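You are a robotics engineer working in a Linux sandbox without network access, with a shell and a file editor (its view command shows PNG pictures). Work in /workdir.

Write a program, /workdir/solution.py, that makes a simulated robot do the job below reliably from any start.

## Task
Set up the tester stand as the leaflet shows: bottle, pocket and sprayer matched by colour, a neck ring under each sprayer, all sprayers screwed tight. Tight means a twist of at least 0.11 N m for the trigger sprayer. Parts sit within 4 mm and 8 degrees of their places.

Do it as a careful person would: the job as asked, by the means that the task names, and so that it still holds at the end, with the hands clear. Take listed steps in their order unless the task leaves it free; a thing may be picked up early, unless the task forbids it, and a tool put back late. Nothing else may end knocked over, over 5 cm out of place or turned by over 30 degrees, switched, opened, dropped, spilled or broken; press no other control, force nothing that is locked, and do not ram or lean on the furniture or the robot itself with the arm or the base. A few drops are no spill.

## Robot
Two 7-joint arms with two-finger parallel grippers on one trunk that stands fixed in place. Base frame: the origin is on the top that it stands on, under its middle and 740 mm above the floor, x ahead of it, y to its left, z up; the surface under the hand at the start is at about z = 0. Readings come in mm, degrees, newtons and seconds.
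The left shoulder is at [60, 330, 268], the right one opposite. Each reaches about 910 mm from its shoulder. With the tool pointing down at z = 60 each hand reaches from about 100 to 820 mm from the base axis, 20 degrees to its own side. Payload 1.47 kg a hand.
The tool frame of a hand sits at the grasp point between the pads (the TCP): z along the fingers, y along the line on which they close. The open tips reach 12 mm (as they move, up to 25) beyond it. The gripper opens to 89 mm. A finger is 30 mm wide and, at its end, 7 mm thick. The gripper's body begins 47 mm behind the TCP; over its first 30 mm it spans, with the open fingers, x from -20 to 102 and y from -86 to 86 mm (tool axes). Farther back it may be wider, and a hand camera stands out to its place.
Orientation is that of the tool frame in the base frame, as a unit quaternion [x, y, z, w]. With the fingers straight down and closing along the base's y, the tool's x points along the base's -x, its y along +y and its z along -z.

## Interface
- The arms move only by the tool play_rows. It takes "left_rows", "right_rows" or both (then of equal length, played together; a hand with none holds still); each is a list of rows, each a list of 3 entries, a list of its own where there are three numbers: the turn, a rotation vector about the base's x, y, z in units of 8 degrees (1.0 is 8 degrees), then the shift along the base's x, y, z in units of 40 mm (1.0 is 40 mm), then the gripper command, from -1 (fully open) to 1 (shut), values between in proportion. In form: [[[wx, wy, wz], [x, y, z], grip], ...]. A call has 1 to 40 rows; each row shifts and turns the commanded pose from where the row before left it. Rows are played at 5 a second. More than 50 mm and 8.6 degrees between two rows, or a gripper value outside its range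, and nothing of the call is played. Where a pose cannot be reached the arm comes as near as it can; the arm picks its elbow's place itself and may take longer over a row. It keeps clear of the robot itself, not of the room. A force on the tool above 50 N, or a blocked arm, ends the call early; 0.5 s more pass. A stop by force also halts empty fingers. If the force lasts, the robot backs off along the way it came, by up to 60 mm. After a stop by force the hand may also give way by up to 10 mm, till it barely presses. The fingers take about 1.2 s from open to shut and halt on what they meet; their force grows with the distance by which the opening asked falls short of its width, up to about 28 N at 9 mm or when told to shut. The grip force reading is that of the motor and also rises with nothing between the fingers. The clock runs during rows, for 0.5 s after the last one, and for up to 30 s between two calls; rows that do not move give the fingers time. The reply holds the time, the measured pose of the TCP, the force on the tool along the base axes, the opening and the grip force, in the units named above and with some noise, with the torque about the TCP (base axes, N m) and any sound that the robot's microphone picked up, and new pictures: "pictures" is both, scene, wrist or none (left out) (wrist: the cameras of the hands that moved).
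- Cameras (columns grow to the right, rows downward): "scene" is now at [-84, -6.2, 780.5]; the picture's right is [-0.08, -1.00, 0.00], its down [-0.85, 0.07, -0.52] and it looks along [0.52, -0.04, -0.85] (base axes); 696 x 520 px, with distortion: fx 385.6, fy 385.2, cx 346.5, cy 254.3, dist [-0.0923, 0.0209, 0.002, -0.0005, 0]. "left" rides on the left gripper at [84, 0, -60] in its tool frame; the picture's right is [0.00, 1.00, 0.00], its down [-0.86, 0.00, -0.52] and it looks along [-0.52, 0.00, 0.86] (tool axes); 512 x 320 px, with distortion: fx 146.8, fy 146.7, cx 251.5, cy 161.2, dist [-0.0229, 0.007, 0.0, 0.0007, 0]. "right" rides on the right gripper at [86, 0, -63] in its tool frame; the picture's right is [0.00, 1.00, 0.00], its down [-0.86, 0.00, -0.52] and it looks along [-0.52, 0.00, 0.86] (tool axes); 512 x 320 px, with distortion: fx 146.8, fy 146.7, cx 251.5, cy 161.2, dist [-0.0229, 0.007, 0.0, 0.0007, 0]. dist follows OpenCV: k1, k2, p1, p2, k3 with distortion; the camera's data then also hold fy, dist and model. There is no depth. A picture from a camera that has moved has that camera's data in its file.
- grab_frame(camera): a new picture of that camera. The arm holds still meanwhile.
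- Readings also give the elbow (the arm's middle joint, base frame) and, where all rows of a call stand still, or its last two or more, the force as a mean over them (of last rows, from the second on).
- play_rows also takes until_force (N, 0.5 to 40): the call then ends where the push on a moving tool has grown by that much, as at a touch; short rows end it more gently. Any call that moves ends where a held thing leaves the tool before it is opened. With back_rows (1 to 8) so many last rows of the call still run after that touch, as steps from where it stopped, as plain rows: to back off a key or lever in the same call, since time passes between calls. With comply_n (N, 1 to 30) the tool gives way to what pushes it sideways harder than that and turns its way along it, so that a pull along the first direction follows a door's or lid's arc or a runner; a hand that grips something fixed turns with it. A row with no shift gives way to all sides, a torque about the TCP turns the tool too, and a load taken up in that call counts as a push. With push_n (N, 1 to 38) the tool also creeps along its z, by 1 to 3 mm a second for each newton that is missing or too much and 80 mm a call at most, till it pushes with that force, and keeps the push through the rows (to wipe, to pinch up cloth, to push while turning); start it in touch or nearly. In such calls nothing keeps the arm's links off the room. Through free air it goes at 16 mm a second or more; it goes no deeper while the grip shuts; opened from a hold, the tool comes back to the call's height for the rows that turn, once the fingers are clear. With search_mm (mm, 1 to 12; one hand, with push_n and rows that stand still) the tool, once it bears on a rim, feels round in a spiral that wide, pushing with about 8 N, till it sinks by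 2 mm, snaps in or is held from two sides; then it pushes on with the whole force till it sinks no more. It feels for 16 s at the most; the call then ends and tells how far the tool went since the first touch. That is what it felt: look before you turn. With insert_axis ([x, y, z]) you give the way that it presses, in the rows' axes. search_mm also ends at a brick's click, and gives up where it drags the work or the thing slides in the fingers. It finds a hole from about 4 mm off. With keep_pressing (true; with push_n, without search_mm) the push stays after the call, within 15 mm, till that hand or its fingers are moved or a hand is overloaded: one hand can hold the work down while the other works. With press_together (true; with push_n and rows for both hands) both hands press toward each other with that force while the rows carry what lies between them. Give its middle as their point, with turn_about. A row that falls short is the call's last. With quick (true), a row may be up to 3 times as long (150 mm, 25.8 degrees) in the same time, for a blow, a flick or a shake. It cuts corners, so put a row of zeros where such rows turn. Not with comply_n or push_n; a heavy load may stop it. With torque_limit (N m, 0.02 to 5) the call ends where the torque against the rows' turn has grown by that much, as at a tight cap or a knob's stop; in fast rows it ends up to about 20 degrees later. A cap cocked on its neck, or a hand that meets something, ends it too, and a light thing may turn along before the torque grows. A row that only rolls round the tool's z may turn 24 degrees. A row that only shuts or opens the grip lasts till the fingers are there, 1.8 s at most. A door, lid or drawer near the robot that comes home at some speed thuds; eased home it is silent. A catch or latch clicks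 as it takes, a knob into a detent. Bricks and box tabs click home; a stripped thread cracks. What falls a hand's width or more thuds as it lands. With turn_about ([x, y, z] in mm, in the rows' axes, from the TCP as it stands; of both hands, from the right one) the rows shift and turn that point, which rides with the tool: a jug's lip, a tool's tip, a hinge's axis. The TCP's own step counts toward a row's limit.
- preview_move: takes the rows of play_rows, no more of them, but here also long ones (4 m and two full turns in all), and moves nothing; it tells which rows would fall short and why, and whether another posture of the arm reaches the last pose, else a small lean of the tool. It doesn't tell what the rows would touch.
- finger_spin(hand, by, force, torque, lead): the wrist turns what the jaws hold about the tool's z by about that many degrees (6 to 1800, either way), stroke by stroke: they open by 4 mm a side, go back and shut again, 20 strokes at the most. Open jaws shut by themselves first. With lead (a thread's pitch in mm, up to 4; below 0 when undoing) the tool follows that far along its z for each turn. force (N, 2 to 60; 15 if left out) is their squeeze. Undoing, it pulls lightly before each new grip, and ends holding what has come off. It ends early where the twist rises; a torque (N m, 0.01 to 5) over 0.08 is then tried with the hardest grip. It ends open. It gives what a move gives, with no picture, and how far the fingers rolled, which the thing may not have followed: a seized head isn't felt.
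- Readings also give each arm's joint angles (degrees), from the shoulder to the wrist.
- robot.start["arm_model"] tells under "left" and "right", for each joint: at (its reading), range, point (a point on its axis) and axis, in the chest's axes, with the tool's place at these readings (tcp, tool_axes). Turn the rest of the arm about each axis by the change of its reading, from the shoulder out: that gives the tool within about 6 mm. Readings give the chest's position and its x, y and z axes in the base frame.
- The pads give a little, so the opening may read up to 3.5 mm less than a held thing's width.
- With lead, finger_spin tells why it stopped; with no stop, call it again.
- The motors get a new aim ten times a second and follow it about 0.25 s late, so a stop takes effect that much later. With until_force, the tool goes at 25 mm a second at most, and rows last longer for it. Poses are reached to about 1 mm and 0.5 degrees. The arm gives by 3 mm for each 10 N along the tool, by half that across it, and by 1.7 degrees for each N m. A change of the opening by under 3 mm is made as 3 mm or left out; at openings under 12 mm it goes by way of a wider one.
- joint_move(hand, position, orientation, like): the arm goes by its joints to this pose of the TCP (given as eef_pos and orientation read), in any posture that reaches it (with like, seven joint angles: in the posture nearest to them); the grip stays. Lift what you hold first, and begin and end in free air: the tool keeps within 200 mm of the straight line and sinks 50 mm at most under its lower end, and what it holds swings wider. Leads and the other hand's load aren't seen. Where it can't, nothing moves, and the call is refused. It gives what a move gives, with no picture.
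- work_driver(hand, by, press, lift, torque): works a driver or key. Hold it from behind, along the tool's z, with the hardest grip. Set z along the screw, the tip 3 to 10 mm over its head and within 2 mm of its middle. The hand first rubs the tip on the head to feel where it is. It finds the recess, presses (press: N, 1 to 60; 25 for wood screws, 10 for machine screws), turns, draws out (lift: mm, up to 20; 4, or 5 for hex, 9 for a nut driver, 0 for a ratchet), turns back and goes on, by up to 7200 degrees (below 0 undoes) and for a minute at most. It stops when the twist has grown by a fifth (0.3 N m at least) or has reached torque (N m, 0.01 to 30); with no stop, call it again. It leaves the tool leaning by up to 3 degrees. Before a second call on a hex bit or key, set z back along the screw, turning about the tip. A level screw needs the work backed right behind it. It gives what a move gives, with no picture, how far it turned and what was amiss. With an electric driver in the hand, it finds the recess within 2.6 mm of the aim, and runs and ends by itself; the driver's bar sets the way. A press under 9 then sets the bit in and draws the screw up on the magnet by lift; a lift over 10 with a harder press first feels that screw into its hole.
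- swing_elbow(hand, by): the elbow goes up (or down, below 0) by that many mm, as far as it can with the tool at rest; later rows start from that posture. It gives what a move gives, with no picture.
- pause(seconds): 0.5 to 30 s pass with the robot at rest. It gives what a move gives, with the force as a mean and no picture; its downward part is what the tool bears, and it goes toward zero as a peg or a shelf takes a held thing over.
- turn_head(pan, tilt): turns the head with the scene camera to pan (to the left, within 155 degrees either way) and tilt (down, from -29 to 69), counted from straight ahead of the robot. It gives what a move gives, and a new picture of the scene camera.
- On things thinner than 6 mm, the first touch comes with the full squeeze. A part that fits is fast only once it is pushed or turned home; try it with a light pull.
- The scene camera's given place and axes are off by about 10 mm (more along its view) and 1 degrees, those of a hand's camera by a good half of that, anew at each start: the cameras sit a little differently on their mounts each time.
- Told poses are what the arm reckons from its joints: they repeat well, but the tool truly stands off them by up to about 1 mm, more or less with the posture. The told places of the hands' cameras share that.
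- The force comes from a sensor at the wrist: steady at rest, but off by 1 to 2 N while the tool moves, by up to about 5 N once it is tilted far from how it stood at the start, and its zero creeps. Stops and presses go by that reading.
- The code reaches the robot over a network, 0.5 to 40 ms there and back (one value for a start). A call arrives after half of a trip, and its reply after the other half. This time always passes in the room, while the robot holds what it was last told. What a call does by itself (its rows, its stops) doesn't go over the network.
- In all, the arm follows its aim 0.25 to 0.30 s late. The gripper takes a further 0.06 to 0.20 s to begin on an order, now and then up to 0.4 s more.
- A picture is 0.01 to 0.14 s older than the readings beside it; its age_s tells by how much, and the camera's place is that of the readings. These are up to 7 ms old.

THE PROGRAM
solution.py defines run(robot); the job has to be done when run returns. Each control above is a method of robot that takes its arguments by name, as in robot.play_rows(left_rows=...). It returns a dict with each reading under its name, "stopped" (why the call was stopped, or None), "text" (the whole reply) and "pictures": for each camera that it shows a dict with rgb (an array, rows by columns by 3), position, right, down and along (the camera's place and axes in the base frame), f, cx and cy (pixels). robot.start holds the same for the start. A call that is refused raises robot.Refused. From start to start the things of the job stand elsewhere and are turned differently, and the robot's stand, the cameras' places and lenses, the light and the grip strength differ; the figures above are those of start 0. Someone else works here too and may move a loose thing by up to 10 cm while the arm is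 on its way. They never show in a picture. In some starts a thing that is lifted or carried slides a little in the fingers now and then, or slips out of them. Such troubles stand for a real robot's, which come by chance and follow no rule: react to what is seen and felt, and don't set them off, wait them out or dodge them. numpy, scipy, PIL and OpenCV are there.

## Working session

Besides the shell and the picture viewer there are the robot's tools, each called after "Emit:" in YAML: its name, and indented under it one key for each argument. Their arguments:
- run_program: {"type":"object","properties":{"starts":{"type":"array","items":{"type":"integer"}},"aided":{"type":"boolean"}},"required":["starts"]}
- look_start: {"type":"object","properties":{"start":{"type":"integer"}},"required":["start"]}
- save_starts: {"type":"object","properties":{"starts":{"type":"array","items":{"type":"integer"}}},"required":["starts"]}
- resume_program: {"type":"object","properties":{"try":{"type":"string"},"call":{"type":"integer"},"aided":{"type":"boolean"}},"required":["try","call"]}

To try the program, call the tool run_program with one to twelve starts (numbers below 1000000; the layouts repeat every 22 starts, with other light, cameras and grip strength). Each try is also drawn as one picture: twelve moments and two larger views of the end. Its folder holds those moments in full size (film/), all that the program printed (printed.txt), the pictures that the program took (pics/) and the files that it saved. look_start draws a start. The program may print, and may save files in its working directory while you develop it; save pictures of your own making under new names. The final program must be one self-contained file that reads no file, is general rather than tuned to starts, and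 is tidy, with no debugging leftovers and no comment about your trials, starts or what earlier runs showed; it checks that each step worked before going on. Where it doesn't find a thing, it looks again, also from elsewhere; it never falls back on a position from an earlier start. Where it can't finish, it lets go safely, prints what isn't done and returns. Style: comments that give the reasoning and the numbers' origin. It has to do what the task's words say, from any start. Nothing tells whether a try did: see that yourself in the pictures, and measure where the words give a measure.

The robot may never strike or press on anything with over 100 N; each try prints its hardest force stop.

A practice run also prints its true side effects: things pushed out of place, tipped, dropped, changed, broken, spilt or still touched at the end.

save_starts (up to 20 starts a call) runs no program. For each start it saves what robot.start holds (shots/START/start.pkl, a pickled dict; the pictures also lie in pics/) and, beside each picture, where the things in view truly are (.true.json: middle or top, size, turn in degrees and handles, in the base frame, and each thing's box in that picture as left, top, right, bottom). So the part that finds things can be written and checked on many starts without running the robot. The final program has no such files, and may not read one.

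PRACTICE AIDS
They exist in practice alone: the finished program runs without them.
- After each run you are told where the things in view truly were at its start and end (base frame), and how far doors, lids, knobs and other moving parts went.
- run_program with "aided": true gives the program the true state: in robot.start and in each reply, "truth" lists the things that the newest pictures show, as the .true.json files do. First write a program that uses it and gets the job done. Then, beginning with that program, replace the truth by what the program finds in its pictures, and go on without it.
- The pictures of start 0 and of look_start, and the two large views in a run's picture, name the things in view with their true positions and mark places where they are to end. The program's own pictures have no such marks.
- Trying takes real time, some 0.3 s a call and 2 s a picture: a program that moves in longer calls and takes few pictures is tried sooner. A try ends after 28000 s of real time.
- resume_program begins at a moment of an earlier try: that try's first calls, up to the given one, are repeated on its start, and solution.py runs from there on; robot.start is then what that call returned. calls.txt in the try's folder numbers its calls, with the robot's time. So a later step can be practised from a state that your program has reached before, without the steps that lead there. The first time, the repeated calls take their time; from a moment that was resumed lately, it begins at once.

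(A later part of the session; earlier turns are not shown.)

```bash
cd /workdir; cat dev/s0_debug.py; cat dev/s9_job.py
```

```text
import pickle as _pickle, time as _time, sys  #DEV
class DEBUG:  #DEV
    truth = []; n = 0; tag = ''; save = True; t0 = _time.time()  #DEV
    @classmethod  #DEV
    def snap(c, cam, pic, last, robot):  #DEV
        if c.save: _pickle.dump(dict(pic=pic, state=c.state(robot), truth=c.truth, last={k: v for k, v in last.items() if k not in ('pictures', 'text')}), open(f'snap{c.n:03d}_{cam}_{c.tag}.pkl', 'wb'))  #DEV
        c.n += 1  #DEV
    @classmethod  #DEV
    def state(c, robot):  #DEV
        b = c.bench; b.known()  #DEV
        return dict(poses=[t.pose for t in b.things], cams={k: v.error for k, v in robot.cameras.items()}, grips={h: (b.things.index(t), g) for h, (t, g) in b.grips.items()}, fixed=[b.things.index(t) for t in b.fixed], asked=dict(robot.asked), grasp=c.hands.grasp and tuple(c.hands.grasp), screwed={b.things.index(t): a for t, a in c.job.screwed.items()}, start={k: robot.controls.start[k] for k in ('arm_model', 'chest position')})  #DEV
    @classmethod  #DEV
    def log(c, *a):  #DEV
        import numpy  #DEV
        print(f'[{c.n:3d} {_time.time() - c.t0:4.0f}s]', *(numpy.array2string(x, precision=2 if abs(x).max() < 3 else 1, suppress_small=True) if isinstance(x, numpy.ndarray) else f'{x:.2f}' if isinstance(x, float) else x for x in a), file=open('log.txt', 'a'))  #DEV
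        c.left -= a[0] == 'placed'  #DEV
        if c.left == 0: c.left = -1; raise DEBUG.Enough()  #DEV
    left = -1; survey_only = False; seen = []  #DEV
    class Enough(Exception): pass  #DEV
    @classmethod  #DEV
    def off(c, robot, thing):  #DEV
        import numpy  #DEV
        t = [numpy.array(t['centre']) for t in c.truth if thing.kind in t['name']]  #DEV
        return '' if not t else 'off ' + numpy.array2string(min((thing.middle() - p for p in t), key=numpy.linalg.norm), precision=1, suppress_small=True)  #DEV
    saved = None  #DEV
    @classmethod  #DEV
    def wrap(c, controls):  #DEV
        if c.saved is None: return controls  #DEV
        import base64  #DEV
        c.saved = _pickle.loads(base64.b64decode(c.saved))  #DEV
        class Proxy:  #DEV
            start = {**controls.start, **c.saved['start']}  #DEV
            def __getattr__(self, name): return getattr(controls, name)  #DEV
        return Proxy()  #DEV
    @classmethod  #DEV
    def restore(c, job):  #DEV
        s, b = c.saved, job.bench  #DEV
        if s is None: return  #DEV
        import numpy  #DEV
        A = lambda p: None if p is None else numpy.array(p)  #DEV
        c.n = s['n']; b.survey = lambda: None  #DEV
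        for t, p in zip(b.things, s['poses']): t.pose = A(p)  #DEV
        for k, e in s['cams'].items(): job.robot.cameras[k].error = A(e)  #DEV
        b.grips = {h: (b.things[i], A(g)) for h, (i, g) in s['grips'].items()}; b.fixed = {b.things[i] for i in s['fixed']}  #DEV
        job.robot.asked = s['asked']; job.screwed = {b.things[i]: a for i, a in s.get('screwed', {}).items()}; job.hands.grasp = s['grasp'] and Grasp(A(s['grasp'][0]), *s['grasp'][1:])  #DEV
from s8_hands import *  #DEV

# ---------------------------------------------------------------- the job

THREADED = MOUTH - 4    # the height of a sprayer's collar on its bottle where the thread takes
# From there the thread has three turns to its stop. The seal is met 30 degrees before, and the twist then
# grows by about 0.006 N m a degree; 4 degrees short of the stop it is well over what is asked for.
SEAL, TIGHT_AT, PITCH = 1050.0, 1076.0, 3.0
TIGHT = 0.155           # the 0.11 N m asked for, the thread's own friction (0.03) and the sensor's noise
AT_STOP = 0.18          # the twist with the seal fully pressed
CLEAR_OF_HEAD = 42.0    # an opening that passes a sprayer's head and does not reach its neighbours
SEATED = (1.5, 1.5, 0.3, 0.5, 0.5, 2)       # how far a thing that is in place may be from where it is thought
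ATTEMPTS = 8            # failures of one step after which the job is given up

# One of things is to go onto host, at the pose seat in the host's frame.
Step = collections.namedtuple('Step', 'words things host seat')


class Job:
    """Puts the things in their places and screws the sprayers on."""

    def __init__(self, controls):
        controls = DEBUG.wrap(controls)  #DEV
        self.robot = Robot(controls)
        self.bench = Bench(self.robot)
        self.hands = Hands(self.bench)
        self.screwed = {}       # how far each sprayer on a bottle has been turned, till it is tight
        self.failures = collections.Counter()       # of each step
        self.undone = collections.Counter()         # how often each sprayer was unscrewed again
        DEBUG.job = self; DEBUG.restore(self)  #DEV

    # ------------------------------------------------------------ putting a thing in its place

    def line_up(self, hand, host, seat):
        """Brings the held thing over its seat on host; gives the tool's pose for the seat itself.

        Both are measured in the same pictures, so that most of the cameras' errors drop out.
        """
        bench = self.bench
        thing, seen = bench.grips[hand][0], host.put(host.pose)
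        height = ENTRY[thing.kind] + HOVER
        for attempt in range(3):
            bench.travel(hand, raised(seen.pose @ seat, height) @ inverse(bench.grips[hand][1]))
            # The end of a long thing is far off after a small swing, and what has slid has swung too.
            views, seen.pose = bench.inspect(hand, attempt > 0 or thing.kind not in ('bottle', 'ring')), host.pose
            fit(views, [seen], bench.known(host), SEATED)
            quality, length = match(views, seen, bench.known(host))
            if quality < GONE / 2 and length > 50:      # the sign hides most of the post
                if host is not bench.stand:
                    bench.forget(host)
                raise Trouble(f'the {host.name} is not to be seen under the {thing.name}')
            miss = offset(thing, thing.pose, raised(seen.pose @ seat, height))
            DEBUG.log('  line up', host.name, seen.middle() - host.middle(), quality, 'miss', miss, DEBUG.off(self.robot, seen))  #DEV
            if miss < 4:
                break
        return seen.pose @ seat @ inverse(bench.grips[hand][1])

    def lower(self, hand, tool, force=5):
        """Goes down till it touches, at most 4 mm past tool; tells how far short of tool it ended."""
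        robot = self.robot
        robot.touch(hand, raised(tool, -4), force)
        DEBUG.log('  lowered', (robot.pose(hand) - tool)[:3, 3], robot.force(hand))  #DEV
        if not robot.holds(hand):
            raise Trouble(f'the {hand} hand has lost its load')
        return (robot.pose(hand) - tool)[2, 3]

    def has_caught(self, hand, sprayer):
        """Whether the held sprayer has taken the thread: then a lift takes the bottle along."""
        bench, robot, lift = self.bench, self.robot, 24     # less than a pocket's depth
        bottle, landed, qualities = bench.bottles[sprayer.colour], robot.pose(hand), []
        robot.touch(hand, raised(landed, lift), 8)
        view = robot.view(hand)
        others = [thing for thing in bench.known(bottle) if thing.kind != 'ring']
        for height in (0, lift):
            seen = bottle.put(raised(bottle.pose, height))
            fit([view], [seen], others, SEATED)
            qualities.append(match([view], seen, others)[0])
        DEBUG.log('  caught?', np.array(qualities))  #DEV
        self.lower(hand, landed)
        return qualities[1] > qualities[0]

    def feel_in(self, hand, tool, rim, enough):
        """Lowers the held thing over a rim, that high over its seat, till it is less than enough short of tool.

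        Where it lands on the rim, the torque at the wrist tells on which side. A ring, collar or socket is
        then moved toward that side, a bottle or post away from it. It is lifted for that, as it would
        drag a loose bottle or post along. It tells how far short it ended.
        """
        robot, (thing, grip) = self.robot, self.bench.grips[hand]
        step = {'bottle': -1.6, 'post': -1.0}.get(thing.kind, 1.0)
        # The arm's give makes some 10 N of 5.5 mm. So much under its edge would swing a bottle in the fingers.
        press = 3.5 if thing.kind == 'bottle' else 5.5
        drift = np.zeros(3)
        for attempt in itertools.count():
            robot.go(hand, raised(tool, rim + 4), exact=True)
            free = robot.wrench(hand)
            rim = self.lower(hand, tool)
            # A sprayer that has slid in the fingers takes the thread sooner than reckoned.
            if rim < enough or (attempt and thing.kind == 'sprayer' and self.has_caught(hand, thing)):
                return rim
            if attempt == (3 if thing.kind == 'post' else 10):      # pressing swings the post in the fingers
                robot.go(hand, raised(tool, ENTRY[thing.kind] + HOVER))
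                raise Trouble(f'the {thing.name} does not go in')
            landed = robot.pose(hand)
            robot.play(hand, leg(landed, raised(landed, -press)), rest=0)
            force, torque = robot.wrench(hand) - free
            pressed = robot.pose(hand)
            axis = (pressed @ grip - pressed)[:3, 3]
            if thing.kind != 'sprayer':
                axis[2] = moved(pressed @ grip, thing.shape.corners)[:, 2].min() - pressed[2, 3]
            side = ((axis[2] * force + 1000 * np.cross(Z, torque)) / max(force[2], 1) - axis) * (1, 1, 0)
            # A pocket's bevels twist a bottle that is askew toward the way in which it fits.
            couple = torque[2] - np.cross(axis + side, force)[2] / 1000
            yaw = 2.5 * np.sign(couple) if thing.kind in ('bottle', 'post') and abs(couple) > 0.05 else 0
            DEBUG.log('  pressed', (pressed - tool)[:3, 3], force, torque, 'side', side, couple, yaw)  #DEV
            if force[2] > 2:
                # A third of the last step is kept: that speeds a long way and shortens a step back.
                middle, drift = shift(*(landed @ grip)[:3, 3]), (unit(side) * step + drift / 3) * (yaw == 0)
                tool = shift(*drift) @ middle @ turn(Z, yaw) @ inverse(middle) @ tool
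                robot.go(hand, raised(landed, 2))
            else:       # it has slipped over the rim, and goes on from there
                rim -= press + 4

    def put(self, things, host, seat):
        """Puts one of things on its seat, which is given in the host's frame."""
        bench, robot, kind = self.bench, self.robot, things[0].kind
        goals = [host.pose @ seat @ alike for alike in ALIKE[kind]]
        for thing in things:        # what slipped out over its place may have fallen right into it
            if kind != 'sprayer' and not bench.grips and thing not in bench.given_up:
                bench.seek(thing)
                if any(apart(thing.pose, goal) < 3.5 and angle_between(thing.pose, goal) < 10 for goal in goals):
                    return bench.fixed.add(thing)
        hand, goal = self.hands.fetch(things, goals)
        thing = bench.grips[hand][0]
        bench.bound_for[thing] = goal
        DEBUG.tag = 'place'  #DEV
        tool = self.line_up(hand, host, inverse(host.pose) @ goal)
        if kind == 'sprayer':       # first the tube goes into the mouth, then the collar over the neck
            robot.go(hand, raised(tool, ENTRY[kind] + 6), exact=True)
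            if self.lower(hand, raised(tool, 20), 3) > 0:
                robot.go(hand, raised(tool, ENTRY[kind] + HOVER))
                raise Trouble("the tube missed the bottle's mouth")
            self.feel_in(hand, tool, MOUTH - THREADED + 1, 2.2)
            held = robot.pose(hand) @ bench.grips[hand][1]
            bench.grips[hand] = thing, inverse(robot.pose(hand)) @ raised(held, (goal - held)[2, 3])
            self.screwed[thing] = 0.0
        else:
            # A thing that has slid in the fingers is seated that much sooner; one that only seemed to, later.
            met = self.feel_in(hand, tool, ENTRY[kind] + 2, 10) > -3.5
            if not met and kind != 'sign':
                self.lower(hand, raised(tool, -HOVER))
            if kind == 'post':      # beside its socket it goes as deep, and would fall over
                bench.inspect(hand, True)
            if (kind == 'post' and offset(thing, thing.pose, goal) > 12) or (kind == 'sign' and not met):
                robot.touch(hand, raised(robot.pose(hand), ENTRY[kind] + HOVER), 8)
                raise Trouble(f'the {thing.name} went down beside its place')
            self.hands.let_go(hand)
            self.check(hand, thing, goal)

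    def check(self, hand, thing, goal):
        """Looks whether the thing is at goal, and if so counts it as placed."""
        bench = self.bench
        DEBUG.tag = 'check'  #DEV
        view, thing.pose = self.robot.view(hand), goal
        fit([view], [thing], bench.known(thing), SEATED)
        quality = match([view], thing, bench.known(thing))[0]
        DEBUG.log('placed', thing.name, thing.middle() - thing.put(goal).middle(), rotvec(thing.pose @ inverse(goal)), quality, DEBUG.off(self.robot, thing), 't', self.robot.reading['time'])  #DEV
        if quality < GONE:
            bench.forget(thing)
            raise Trouble(f'the {thing.name} is not in its place')
        bench.fixed.add(thing)

    # ------------------------------------------------------------ screwing

    def swivel(self, hand, sprayer, angle, **options):
        """Turns the gripped sprayer clockwise about its own axis; tells why it was stopped, if it was."""
        robot, axis = self.robot, shift(*sprayer.pose[:3, 3])
        start, count = robot.pose(hand), math.ceil(abs(angle) / 8)
        poses = [axis @ turn(Z, -angle * (k + 1) / count) @ inverse(axis) @ start for k in range(count)]
        stopped = robot.play(hand, poses, **options)
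        turned = angle / 2 + wrap(heading(start) - heading(robot.pose(hand)) - angle / 2)
        rise = PITCH * (max(self.screwed[sprayer], 0) - max(self.screwed[sprayer] + turned, 0)) / 360
        sprayer.pose = axis @ shift(z=rise) @ turn(Z, -turned) @ inverse(axis) @ sprayer.pose
        self.screwed[sprayer] += turned
        return stopped

    def regrip(self, hand, sprayer, sense):
        """Lets go of the head and takes it again half a turn back; it is oblong, so less will not do."""
        robot, shut = self.robot, self.robot.asked[hand]
        tool = sprayer.pose @ grasps_of('sprayer')[0].pose
        tool = max((tool @ half for half in HALF_TURNS), key=lambda pose: -pose[:3, 0] @ robot.pose(hand)[:3, 0])
        robot.open_to(hand, CLEAR_OF_HEAD)
        clear = raised(robot.pose(hand), 34)
        roll = [clear @ turn(Z, -20 * k * sense) for k in range(1, 10)]     # a row that only rolls may turn 24 degrees
        robot.play(hand, leg(robot.pose(hand), clear) + roll, rest=0)
        robot.go(hand, raised(tool, 34))
        robot.go(hand, tool, exact=True)
        robot.open_to(hand, shut)
        if not robot.holds(hand):
            raise Trouble(f'the {hand} hand did not get hold of the {sprayer.name} again')

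    def wind(self, hand, sprayer, up_to, **options):
        """Turns the sprayer till its count is up_to or it is stopped, in strokes as long as the wrist allows."""
        robot, sense = self.robot, np.sign(up_to - self.screwed[sprayer])
        for _ in range(12):
            tool, left = robot.pose(hand), abs(up_to - self.screwed[sprayer])
            room = max(angle for angle in range(0, 260, 20) if robot.arms[hand].track(
                robot.joints(hand), [tool @ turn(Z, part * sense) for part in range(20, angle + 1, 20)]))
            last = left + 50 <= room        # the last stroke leaves room for tightening
            stroke = left if last else min(room, left - 20)
            stopped = stroke > 0 and self.swivel(hand, sprayer, stroke * sense, **options)
            DEBUG.log('  stroke', self.screwed[sprayer], (robot.pose(hand) - sprayer.pose)[:3, 3], robot.force(hand), robot.torque(hand)[2], robot.joints(hand)[6], robot.opening(hand), (stopped or '')[:60])  #DEV
            if last or stopped:
                return
            self.regrip(hand, sprayer, sense)
        raise Trouble(f'the {hand} wrist has no room to turn the {sprayer.name}')

    def tighten(self, hand, sprayer, zero):
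        """A stop by torque backs off again, so the end is felt for in small steps; tells whether it came.

        Once it is tight, it is still turned on to bring the nozzle to the front, but not against the stop.
        """
        robot, end = self.robot, self.screwed[sprayer] + 45
        while self.screwed[sprayer] < end:
            felt = robot.torque(hand)[2] - zero
            if felt > TIGHT - 0.04:
                felt = robot.wrench(hand)[1, 2] - zero
            DEBUG.log('  tighten', self.screwed[sprayer], felt, heading(sprayer.pose))  #DEV
            if felt > (TIGHT if self.screwed[sprayer] > TIGHT_AT - 3 else AT_STOP):
                return True
            if self.swivel(hand, sprayer, 7 if felt < 0.06 else 2.5):
                raise Trouble(f'the {sprayer.name} is stuck')
        return False

    def screw(self, sprayer):
        """Screws the sprayer tight. If that comes at the wrong count, it is cocked or askew, and is undone again."""
        bench, robot = self.bench, self.robot
        hand = next(iter(bench.grips), None) or self.hands.take([sprayer], [self.bench.bound_for[sprayer]])
        bench.known()
        del bench.grips[hand]       # from here on the bottle carries it
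        zero = robot.wrench(hand)[1, 2]
        DEBUG.log('  engaged', sprayer.pose[:3, 3], heading(sprayer.pose), zero)  #DEV
        if self.screwed[sprayer] < SEAL:
            self.wind(hand, sprayer, SEAL, push_n=4, torque_limit=0.15)
        tight = self.tighten(hand, sprayer, zero)
        if not tight:       # the thread may have taken late
            self.wind(hand, sprayer, self.screwed[sprayer] + 400, push_n=4, torque_limit=0.1)
            tight = self.tighten(hand, sprayer, zero)
        # Of the 8 degrees allowed, one is kept for the measuring. A nozzle that is askew a third time is left so.
        tolerance = 7 if self.undone[sprayer] < 2 else 180
        if not tight or abs(self.screwed[sprayer] - TIGHT_AT) > tolerance:
            self.undone[sprayer] += 1
            self.screwed[sprayer] = min(self.screwed[sprayer], TIGHT_AT)
            self.wind(hand, sprayer, -60, push_n=1)
            del self.screwed[sprayer]
            raise Trouble(f'the {sprayer.name} did not get tight with its nozzle to the front')
        robot.open_to(hand, CLEAR_OF_HEAD)
        robot.go(hand, raised(robot.pose(hand), 60))
        self.check(hand, sprayer, sprayer.pose)
        del self.screwed[sprayer]

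    # ------------------------------------------------------------ the whole

    def steps(self):
        """What the leaflet still asks for, stage by stage."""
        bench, stages = self.bench, [[], [], [], [], []]
        loose = [ring for ring in bench.rings if ring not in bench.fixed]
        for colour, bottle in bench.bottles.items():
            sprayer, place = bench.sprayers[colour], bench.stand.pose @ shift(*SEATS[colour])
            if bottle not in bench.fixed:
                stages[0].append(Step(f'the {bottle.name} in its pocket', [bottle], bench.stand, shift(*SEATS[colour])))
            if all(ring in loose or apart(ring.pose, raised(place, SHOULDER)) > 20 for ring in bench.rings):
                rings = sorted(loose, key=lambda ring: 0 if ring.pose is None else apart(ring.pose, place))
                stages[1].insert(0, Step(f'a ring on the {bottle.name}', rings, bottle, shift(z=SHOULDER)))
            if sprayer not in bench.fixed:
                # The thread takes wherever it is begun, so the nozzle is set to end up at the front.
                place = bottle.pose if bottle in bench.fixed else place
                seat = inverse(place) @ at(moved(place, Z * THREADED), bench.stand.pose) @ turn(Z, TIGHT_AT)
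                stages[2].append(Step(f'the {sprayer.name} tight on its bottle', [sprayer], bottle, seat))
        if bench.post not in bench.fixed:
            seat = shift(z=SOCKET_FLOOR + POST_LENGTH / 2)
            stages[3].append(Step('the post in its socket', [bench.post], bench.stand, seat))
        else:       # of the poses in which it looks the same, the one that is square with the stand
            bench.post.pose = min((bench.post.pose @ alike for alike in ALIKE['post']),
                                  key=lambda pose: angle_between(pose, bench.stand.pose))
        if bench.sign not in bench.fixed:
            seat = shift(z=POST_LENGTH / 2 - SIGN_DEPTH)
            stages[4].append(Step('the sign on the post', [bench.sign], bench.post, seat))
        return [stage for stage in stages if stage]

    def work(self):
        """Does step after step. After trouble the state is taken anew from what is felt and seen."""
        bench, hands = self.bench, self.hands
        bench.survey()
        if DEBUG.survey_only:  #DEV
            DEBUG.truth = self.robot.controls.start['truth'] + DEBUG.seen  #DEV
            for t in bench.things: DEBUG.log('result', t.name, *(['MISSING'] if t.pose is None else [t.middle(), DEBUG.off(self.robot, t)]))  #DEV
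            raise DEBUG.Enough()  #DEV
        while stages := self.steps():
            # What is in hand is finished first. Else a step that fails waits for the others of its stage,
            # whose things may be in its way.
            begun = [held for held, _ in bench.grips.values()] + list(self.screwed)
            step = min(stages[0], key=lambda step: (not set(begun) & set(step.things), self.failures[step.words] // 3))
            try:
                if not self.screwed:
                    self.put(step.things, step.host, step.seat)
                if self.screwed:
                    self.screw(step.things[0])
                hands.tried.clear()
                bench.bound_for.clear()
            except Trouble as trouble:
                DEBUG.log('TROUBLE', step.words, '-', trouble, 't', self.robot.reading['time'])  #DEV
                DEBUG.tag = 'trouble'; self.robot.view('scene')  #DEV
                self.failures[step.words] += 1
                if self.failures[step.words] == ATTEMPTS:
                    raise
                with contextlib.suppress(Trouble):
                    hands.recover()
                    # What keeps failing in this grip is put down, to be looked at and gripped anew.
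                    if bench.grips and self.failures[step.words] % 2 == 0:
                        hands.set_down(next(iter(bench.grips)))

    def finish(self):
        """Puts down what is still held and takes the hands clear."""
        with contextlib.suppress(Trouble):
            self.hands.recover()
        for hand in [*self.bench.grips] * 3:
            with contextlib.suppress(Trouble):
                if hand in self.bench.grips:
                    self.hands.set_down(hand)
        for hand in HANDS:
            with contextlib.suppress(Trouble):
                if hand in self.bench.grips:        # no spot was found: straight down till it rests
                    self.robot.touch(hand, at(self.robot.pose(hand)[:3, 3] * (1, 1, 0), self.robot.pose(hand)), 3)
                    self.hands.let_go(hand)
                self.bench.park(hand)


def run(robot):
    job = Job(robot)
    try:
        job.work()
    except DEBUG.Enough: pass  #DEV
    except Trouble as trouble:
        left = [step.words for stage in job.steps() for step in stage] if job.bench.stand.pose is not None else ['all']
        print(f'Stopped: {trouble}. Not done: {"; ".join(left)}.')
    finally:
        job.finish()
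```

```bash
cd /workdir; cat dev/s7_bench.py
```

```text
from s6_search import *  #DEV

# ---------------------------------------------------------------- what the robot knows of the table

# The turns after which each kind looks and fits as before.
HALF_TURNS = [turn(Z, yaw) for yaw in (0, 180)]
ALIKE = {'bottle': HALF_TURNS, 'sign': HALF_TURNS, 'ring': [turn(Z, yaw) for yaw in range(0, 360, 15)],
         'post': [turn(Z, yaw) @ turn(X, flip) for yaw in range(0, 360, 90) for flip in (0, 180)],
         'sprayer': [np.eye(4)]}
# How each kind can lie, the handiest way first: which direction of its own is up, and after how much
# yaw it looks the same again.
USUAL_RESTS = {'stand': [(Z, 360)], 'leaflet': [(Z, 360)], 'rack': [(Z, 180)], 'bottle': [(Z, 180)],
               'ring': [(Z, 1)], 'sprayer': [((0, 1, -0.04), 360), ((0, -1, -0.04), 360)],
               'post': [(X, 180)], 'sign': [(Z, 180)]}
ODD_RESTS = {'bottle': [(X, 360), (Y, 360)], 'ring': [((1, 0, -0.17), 360), (-Z, 1)], 'post': [(Z, 90)],
             'sign': [((0, 0.475, 1), 360), ((1, 0, -0.16), 360)]}
# What has fallen onto something else may lie any way up: 160 directions, spread by the golden angle.
ANY_REST = [(moved(turn(Z, 137.5 * k), (math.sqrt(1 - z * z), 0, z)), 360)
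            for k, z in enumerate(np.linspace(-0.995, 0.995, 160))]
# A thing that is there has over half of its outline on edges; a wrong guess has up to about 0.4, and a
# little more on another thing of the same colour.
SURE, THERE, GONE = 0.58, 0.43, 0.29
# The pads fix a held thing along their closing line; it can slide across them and swing between them.
IN_HAND, SIDE_ON, ACROSS_HAND = (1, 0.3, 1, 0.3, 1, 0.5), (4, 0.3, 3, 0.3, 3, 0.5), (2, 0.7, 2, 3, 3, 2)
SLIDES = [np.zeros(6)] + [np.eye(6)[axis] * amount for axis, amounts in (
    (2, (3, 6, 9, 13)), (4, (4, -4, 9, -9, 15, -15, 24, -24)), (0, (4, -4, 8, -8, 15, -15))) for amount in amounts]
# High views for the left hand, mirrored for the right: the spot from the stand's middle, azimuth and pitch.
SURVEY = (((0, 330), -90, 80), ((-40, 200), 180, 80), ((-20, 330), 90, 75), ((0, 0), 90, 70), ((0, 0), -90, 70))
ALL_OVER = [np.array([330.0, y, 0]) for y in (0, -300, 300, -560, 600)]     # views of these spots cover the table
GUARD = 20      # the robot's own guard keeps its arms about this much farther apart than their balls need


def other(hand):
    return HANDS[1 - HANDS.index(hand)]


def rests_of(thing):
    return USUAL_RESTS[thing.kind] + ODD_RESTS.get(thing.kind, [])


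def play_of(thing):
    """What stands square on the table can only shift and turn on it; what lies may also rock a little."""
    square = abs(wrap(lean(thing.pose), 90 if thing.kind == 'post' else 360)) < 0.1
    return STANDING if square else LYING


def rivals(thing, pose):
    """The poses that may have been mistaken for pose."""
    if thing.kind == 'post':        # lying, it is as grey and as wide as its own shadow
        return [shift(*np.cross(pose[:3, 2], Z) * way) @ pose for way in (8, -8, 16, -16)]
    if thing.kind == 'sign' and lean(pose) < 1:     # edge on, it hardly shows that it has tipped onto a corner
        return [pose @ shift(y=12.3 * side) @ turn(X, -25.4 * side) @ shift(y=-12.3 * side) for side in (1, -1)]
    return []


def in_sight(thing, views):
    """The largest share of the thing that lies in one of the pictures and is not behind the robot."""
    return max(view.unblocked(thing.points()).mean() for view in views)


def around(point, reach):
    """The part of the table within reach of point."""
    middle = np.clip(point[:2], *np.transpose(TABLE))
    return tuple((max(low, value - reach), min(high, value + reach)) for value, (low, high) in zip(middle, TABLE))


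class Bench:
    """The things as last seen, the looking that finds them and the moves that keep clear of them."""

    def __init__(self, robot):
        self.robot = robot
        self.stand, self.rack = Thing('stand', stand_shape()), Thing('rack', rack_shape())
        self.leaflet = Thing('leaflet', leaflet_shape())
        self.bottles = {colour: Thing('bottle', bottle_shape(colour), colour=colour) for colour in COLOURS}
        self.sprayers = {colour: Thing('sprayer', sprayer_shape(colour), colour=colour) for colour in COLOURS}
        self.rings = [Thing('ring', ring_shape()) for _ in COLOURS]
        self.post, self.sign = Thing('post', post_shape()), Thing('sign', sign_shape())
        # In the order of the search: what is found is masked, so the large and the coloured come first.
        self.things = [self.stand, self.leaflet, *reversed(self.bottles.values()), self.rack, *self.rings,
                       self.post, *reversed(self.sprayers.values()), self.sign]
        self.fixed = {self.stand, self.rack, self.leaflet}      # with what has been put in its place
        self.grips = {}         # for each hand that holds something: the thing and its pose in the tool frame
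        self.last_seen = {}     # the pose of each thing when it went missing
        self.given_up = set()   # the things that were sought in vain
        self.bound_for = {}     # the pose to which each thing was being carried
        self.random = np.random.default_rng(0)
        DEBUG.bench = self  #DEV

    def known(self, *without):
        """The things that have a pose, the held ones brought up to date."""
        for hand, (thing, grip) in self.grips.items():
            thing.pose = self.robot.pose(hand) @ grip
        return [thing for thing in self.things if thing.pose is not None and thing not in without]

    def forget(self, thing):
        self.last_seen[thing], thing.pose = thing.pose, None
        self.fixed.discard(thing)
        self.given_up.discard(thing)

    def hands_for(self, point):
        """Both hands, the nearer one first."""
        return sorted(HANDS, key=lambda hand: np.linalg.norm(self.robot.arms[hand].foot - point))

    def rack_holes(self):
        """The poses in which a sprayer can hang in the rack."""
        return [] if self.rack.pose is None else [self.rack.pose @ shift(0, y, RACK_TOP) @ half
                                                  for y in RACK_HOLES for half in HALF_TURNS]

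    # ------------------------------------------------------------ moving

    def load(self, hand):
        return self.grips[hand][0].put(self.grips[hand][1]) if hand in self.grips else None

    def parked_parts(self, hand):
        arm = self.robot.arms[hand]
        return [MAST, *arm.parts(arm.parked, arm.tool(arm.parked), WIDE, GUARD)]

    def space(self, hand, *without, arm_parts=None):
        """The room for a hand. The other arm counts as parked unless it holds something."""
        if arm_parts is None:
            arm_parts = self.robot.parts(other(hand)) if other(hand) in self.grips else self.parked_parts(other(hand))
        return Space(self.robot.arms[hand], self.known(*without, *self.grips.get(hand, ())[:1]) + arm_parts)

    def route(self, hand, goal, space, like=None):
        return space.route(self.robot.joints(hand), goal, self.robot.opening(hand), self.load(hand), like)

    def back_off(self, hand):
        """Moves the hand some 70 mm, by touch, in the direction in which it has most room."""
        robot, space = self.robot, self.space(hand, arm_parts=self.robot.parts(other(hand)))
        start, opening, load, options = robot.pose(hand), robot.opening(hand), self.load(hand), []
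        # Some of the directions are drawn by lot, so that a way that was refused is not planned again.
        for direction in [Z, -start[:3, 2], *unit(self.random.normal(size=(12, 3)) + Z)]:
            poses = leg(start, shift(*70 * direction) @ start, 12)
            postures = space.arm.track(robot.joints(hand), poses)
            if postures and direction[2] > -0.1:
                # Grazing something on the way weighs most, then a tight spot at its end.
                points = carried_points(opening, load, 4.0)
                cost = 100 * space.crowding(points, poses, 5) + space.crowding(points, poses[-1:], 40)
                cost += 1e3 * (not space.admits(postures[-1:], opening, 3, load)) + self.random.random()
                options.append((cost, poses[-1]))
        if options:
            DEBUG.log('  back off', hand, (min(options, key=lambda option: option[0])[1] - start)[:3, 3], min(option[0] for option in options))  #DEV
            robot.touch(hand, min(options, key=lambda option: option[0])[1], 8)

    def glide(self, hand, goal, space, exact=False):
        """Goes straight, and by touch where that leads close by something."""
        robot = self.robot
        gaps = space.gaps(robot.pose(hand), goal, robot.opening(hand), self.load(hand))
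        if tight := [pose for pose, gap in gaps if gap < CLOSE]:
            DEBUG.log('  by touch', hand, robot.pose(hand)[:3, 3], tight[0][:3, 3], tight[-1][:3, 3], goal[:3, 3])  #DEV
            if apart(robot.pose(hand), tight[0]) > 20:
                robot.go(hand, tight[0])
            if robot.touch(hand, tight[-1], 8):
                raise Trouble(f'the {hand} hand was stopped on its way')
        robot.go(hand, goal, exact)

    def move(self, hand, goal, space, like=None):
        """Goes to goal. Where there is no way, or the robot balks, it backs off and plans anew."""
        robot = self.robot
        for _ in range(4):
            with contextlib.suppress(Balked):
                if way := self.route(hand, goal, space, like):
                    if way.rise[2, 3] > 1:
                        self.glide(hand, way.rise @ robot.pose(hand), space)
                    for posture in way.swings:
                        robot.swing(hand, posture)
                    if apart(robot.pose(hand), goal) > 3 or not way.swings:
                        self.glide(hand, goal, space)
                    return
            DEBUG.log('  balked' if way else '  no way', hand, goal[:3, 3])  #DEV
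            self.back_off(hand)
        raise Trouble(f'the {hand} hand has no free way to where it is needed')

    def park(self, hand):
        aside = self.robot.arms[hand].tool(self.robot.arms[hand].parked)
        if apart(self.robot.pose(hand), aside) > 20:
            self.move(hand, aside, self.space(hand, arm_parts=self.robot.parts(other(hand))))

    def travel(self, hand, goal, like=None):
        """The robot does not keep its two hands apart, so an idle one is parked first."""
        if other(hand) not in self.grips:
            self.park(other(hand))
        self.move(hand, goal, self.space(hand), like)

    def view_from(self, hand, spot, distance, azimuth, pitch, floor=OVERHEAD):
        """A list of one picture from about there, with all of the hand above floor; empty if it cannot get there."""
        space, inward = self.space(hand), unit((self.robot.arms[hand].foot - spot) * (1, 1, 0))
        for nearer, swung in ((0, 0), (0, 25), (0, -25), (70, 0), (-70, 0), (140, 0), (140, 30), (140, -30)):
            pose = viewpoint(spot + nearer * inward, distance, azimuth + swung, pitch)
            pose = raised(pose, max(floor - moved(pose, carried_points(WIDE, None, 10.0))[:, 2].min(), 0))
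            if space.fits(pose, WIDE, 3) and self.route(hand, pose, space):
                with contextlib.suppress(Trouble):
                    self.travel(hand, pose)
                    if self.robot.asked[hand] < WIDE:       # the fingers get out of the picture
                        self.robot.open_to(hand, WIDE)
                    return [self.robot.view(hand)]
        return []

    # ------------------------------------------------------------ finding

    def settle(self, thing, pose, views, reaches=(5, 4, 3, 2, 1.5)):
        """The thing fitted from pose on to the six views that show most of it, and how well it matches."""
        guess, others = thing.put(pose), self.known(thing)
        views = sorted(views, key=lambda view: -len(view.outline(guess, others)[0]))[:6]
        fit(views, [guess], others, play_of(guess), reaches)
        quality, length = match(views, guess, others)
        DEBUG.ratio = length / max(match(views, guess, [])[1], 1)  #DEV
        if pose is self.bound_for.get(thing):       # an empty pocket looks a little like a full one
            possible = apart(pose, guess.pose) < 6 and quality > SURE
        else:       # two things cannot be in one place
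            touching = Space(None, others + [MAST]).tree.query(guess.points(), distance_upper_bound=2)[0] < 2
            possible = touching.mean() < 0.15
        # A corner that peeps from behind the robot or from under another thing proves nothing.
        plain = in_sight(guess, views) > 0.4 and length > 0.25 * match(views, guess, [])[1]
        return guess.pose, quality * possible * plain

    def choose(self, thing, guesses, views, *reaches):
        """Gives the thing the best of these poses, if the views bear it out."""
        results = [self.settle(thing, guess, views, *reaches) for guess in guesses]
        best = max(results, key=lambda result: result[1])[0]
        # A bottle is round enough for the fit to stick at a wrong yaw.
        turned = [best @ turn(Z, yaw) for yaw in (45, 90, 135) if thing.kind == 'bottle']
        results += [self.settle(thing, guess, views, *reaches) for guess in rivals(thing, best) + turned]
        pose, quality = max(results, key=lambda result: result[1])
        DEBUG.log('find', thing.name, thing.put(pose).middle(), f'lean {lean(pose):.0f}', np.array([q for _, q in results]), DEBUG.off(self.robot, thing.put(pose)))  #DEV
        # Some of the rack may be under the white sprayer, which is not yet known.
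        thing.pose = pose if quality > (GONE if thing is self.rack else THERE) else None

    def find_full_rack(self, views, area):
        """Sprayers that hang in the rack hide much of it. But the coloured ones are plain, and tell where it is."""
        coloured = [self.sprayers[colour] for colour in COLOURS[1:]]
        for sprayer in coloured:
            if sprayer.pose is None:
                guesses = scan(views, sprayer, [(Z, 360)], self.known(), area, 4, RACK_TOP - TUBE)
                self.choose(sprayer, [raised(guess, RACK_TOP - guess[2, 3]) for guess in guesses], views)
        if hanging := [sprayer.pose for sprayer in coloured if sprayer.pose is not None and lean(sprayer.pose) < 1]:
            self.choose(self.rack, [pose @ shift(0, -y, -RACK_TOP) for pose in hanging for y in RACK_HOLES], views)

    def find(self, views, area=TABLE, fallen=False):
        """Searches the views for the things that are missing."""
        for thing in self.things:
            if thing is self.rack and thing.pose is None:
                self.find_full_rack(views, area)
            if thing is self.sprayers[COLOURS[-1]] and self.rack.pose is not None:
                for sprayer in reversed(self.sprayers.values()):
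                    if sprayer.pose is None:
                        self.choose(sprayer, self.rack_holes(), views)
            if thing.pose is None:
                # The scan tells the leaflet's yaw poorly, so more of its guesses are tried.
                guesses = scan(views, thing, rests_of(thing) if fallen else USUAL_RESTS[thing.kind], self.known(), area,
                               24 if thing is self.leaflet else 10 if fallen else 5)
                guesses += [poses[thing] for poses in (self.last_seen, self.bound_for) if thing in poses]
                self.choose(thing, guesses, views)

    def find_all(self, views):
        """A poor match may be another thing or lie behind one, so it is sought again once the rest is known."""
        self.find(views)
        for thing in self.known(*self.fixed):
            if self.settle(thing, thing.pose, views)[1] < SURE:
                self.forget(thing)
        self.find(views)

    def calibrate(self, views, reaches):
        """The stand has sharp edges and a known size, so views of it from several sides tell the cameras' errors."""
        cameras = list({view.camera: None for view in views})
        fit(views, [self.stand], self.known(self.stand), STANDING, reaches, cameras=cameras)

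    def find_stand(self, first_guess):
        """Looks from both hands at first_guess and, if need be, all over the table; gives the pictures."""
        for spot in [first_guess, *ALL_OVER[:3]]:
            views = [view for hand, side in zip(HANDS, (1, -1)) for (x, y), azimuth, pitch in SURVEY
                     for view in self.view_from(hand, spot + (x, y * side, 0), 430, azimuth * side, pitch, 320)]
            for guess in scan(views, self.stand, USUAL_RESTS['stand'], [], TABLE, 3) if views else ():
                self.stand.pose = guess
                self.calibrate(views, (10, 8, 6, 4, 3, 2, 1.5))
                if match(views, self.stand, [])[0] > THERE:
                    return views
                self.stand.pose = None
                for view in views:
                    view.camera.error = np.eye(4)
        raise Trouble('the stand was not found')

    def survey(self):
        """Looks the table over from above, corrects the cameras and finds the things."""
        robot = self.robot
        for hand in HANDS:      # over the leaflet, 265 mm tall, which has not been found yet
            robot.asked[hand] = WIDE
            robot.go(hand, raised(robot.pose(hand), max(380 - robot.pose(hand)[2, 3], 0)))
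        for hand in HANDS:
            self.park(hand)
        scene = robot.view('scene')
        rough = scan([scene], self.stand, USUAL_RESTS['stand'], [], TABLE, 1)[0]
        views = self.find_stand(rough[:3, 3])
        if offset(self.stand, rough, self.stand.pose) < 60:
            # The head camera saw the stand at rough; it is turned and shifted so as to see it where it is.
            scene.camera.error = inverse(scene.told) @ self.stand.pose @ inverse(rough) @ scene.told
            fit([scene], [self.stand], [], FIXED, (8, 6, 4, 3, 2, 1.5), cameras=[scene.camera])
        self.find_all(views + [scene])
        # Only near views tell a camera's shift from its tilt.
        for hand in reversed(HANDS):
            for azimuth, pitch in ((180, 60), (0, 75)):
                views += self.view_from(hand, self.stand.pose[:3, 3], 230, azimuth, pitch,
                                        90 if len(self.known()) == len(self.things) else OVERHEAD)
        self.calibrate(views, (4, 3, 2, 1.5))
        fit([scene], [self.stand], [], FIXED, cameras=[scene.camera])
        for thing in self.known(self.stand):
            thing.pose = self.settle(thing, thing.pose, views + [scene])[0]
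        DEBUG.log('stand', self.stand.pose[:3, 3], heading(self.stand.pose), *[np.r_[c.error[:3, 3], rotvec(c.error) * 10] for c in robot.cameras.values()])  #DEV
        self.seek_all()

    def seek(self, thing):
        """Looks for a thing from three sides if it is missing: where it last was, at the rack, then all over."""
        spots = [thing.put(self.last_seen[thing]).middle()] if thing in self.last_seen else []
        spots += [self.rack.middle()] if self.rack.pose is not None and thing.kind == 'sprayer' else []
        for spot in spots + ALL_OVER:
            if thing.pose is not None:
                return
            DEBUG.tag = 'seek'  #DEV
            spot = np.r_[np.clip(spot[0], 150, 560), spot[1], 20]
            hand = self.hands_for(spot)[0]
            floor = 320 if self.leaflet.pose is None else OVERHEAD
            swung = self.random.uniform(-45, 45) * (thing in self.given_up)     # a second search is from other sides
            views = [view for azimuth in (70, 180, -70)
                     for view in self.view_from(hand, spot, 320, azimuth + swung, 60, floor)]
            if views:
                self.refresh(views)     # its fall may have moved others
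                self.find(views, around(spot, 350), fallen=True)
            if views and thing.pose is None and thing in self.last_seen:
                guesses = scan(views, thing, ANY_REST, self.known(), around(spot, 170), 30, 200)
                self.choose(thing, guesses, views, (10, 8, 6, 5, 4, 3, 2, 1.5))
        if thing.pose is None:
            self.given_up.add(thing)
            raise Trouble(f'the {thing.name} was not found')

    def seek_all(self):
        """Looks once for each thing that is missing, as what is not known might be knocked over."""
        for thing in self.things:
            if thing not in self.given_up:
                with contextlib.suppress(Trouble):
                    self.seek(thing)

    def refresh(self, views, target=None):
        """Checks the loose things in new pictures and corrects target; tells whether all were where they had been."""
        lost = []
        for thing in self.known(*self.fixed, *(held for held, _ in self.grips.values())):
            others = self.known(thing)
            if thing is target or (in_sight(thing, views) > 0.8 and match(views, thing, others)[1] > 80):
                # From one side, a bottle's outline says little about its yaw.
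                play = (5, 5, 0.7, 1.5, 1.5, 0.4 if thing.kind == 'bottle' else 5)
                guesses = [thing.put(pose) for pose in [thing.pose, *rivals(thing, thing.pose)]]
                for guess in guesses:
                    fit(views, [guess], others, np.minimum(play_of(guess), play), (5, 4, 3, 2, 1.5))
                seen = max(guesses, key=lambda guess: match(views, guess, others)[0])
                quality = match(views, seen, others)[0]
                DEBUG.log('  see', thing.name, seen.middle() - thing.middle(), quality, DEBUG.off(self.robot, seen)) if thing is target or quality < 0.4 else 0  #DEV
                if quality < (THERE if thing is target else GONE):
                    lost.append(thing)
                elif thing is target:
                    thing.pose = seen.pose
        for thing in lost:
            self.forget(thing)
        return not lost

    def inspect(self, hand, from_side):
        """Measures the held thing with its hand's camera and, if asked, from the side. Gives the pictures.

        A swing between the pads hardly shows in the hand's own camera, which lies in the plane of the swing,
        so the other hand then looks along the line on which the pads close.
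        """
        (thing, grip), tool, watcher, views = self.grips[hand], self.robot.pose(hand), other(hand), []
        if from_side:
            spot = thing.put(tool @ grip).middle()
            x, y, _ = tool[:3, 1] * np.sign(tool[:3, 1] @ (spot - self.robot.arms[watcher].foot))
            # The finished sprayers' heads are 240 mm up.
            views = self.view_from(watcher, spot, 230, math.degrees(math.atan2(y, x)), 25, 265)
            self.park(watcher)
        views.append(self.robot.view(hand))
        self.measure(hand, views, SIDE_ON if len(views) == 2 else IN_HAND)
        return views

    def measure(self, hand, views, play):
        """Finds how the held thing sits in the fingers, where it may have slid or swung."""
        thing, grip = self.grips[hand]
        tool, others, results = self.robot.pose(hand), self.known(thing), []
        for slide in SLIDES:
            seen = thing.put(tool @ twist(slide) @ grip)
            fit(views, [seen], others, play, (3, 2, 1.5, 1.5), frame=tool @ shift(z=10))
            # Its weight draws it out along the fingers; any other slide has to be much plainer to be believed.
            doubt = 0.02 if slide[2] else 0.14 * any(slide)
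            results.append((match(views, seen, others)[0] - doubt, seen.pose))
            if results[-1][0] > SURE:
                break
        quality, pose = max(results, key=lambda result: result[0])
        DEBUG.log('  held', thing.name, (inverse(tool) @ pose)[:3, 3] - grip[:3, 3], rotvec(inverse(tool) @ pose @ inverse(grip)), quality, len(results), DEBUG.off(self.robot, thing), DEBUG.off(self.robot, thing.put(pose)))  #DEV
        if quality < (GONE + THERE) / 2 or not self.robot.holds(hand):
            raise Trouble(f'the {thing.name} is not to be seen in the {hand} hand')
        self.grips[hand], thing.pose = (thing, inverse(tool) @ pose), pose
```

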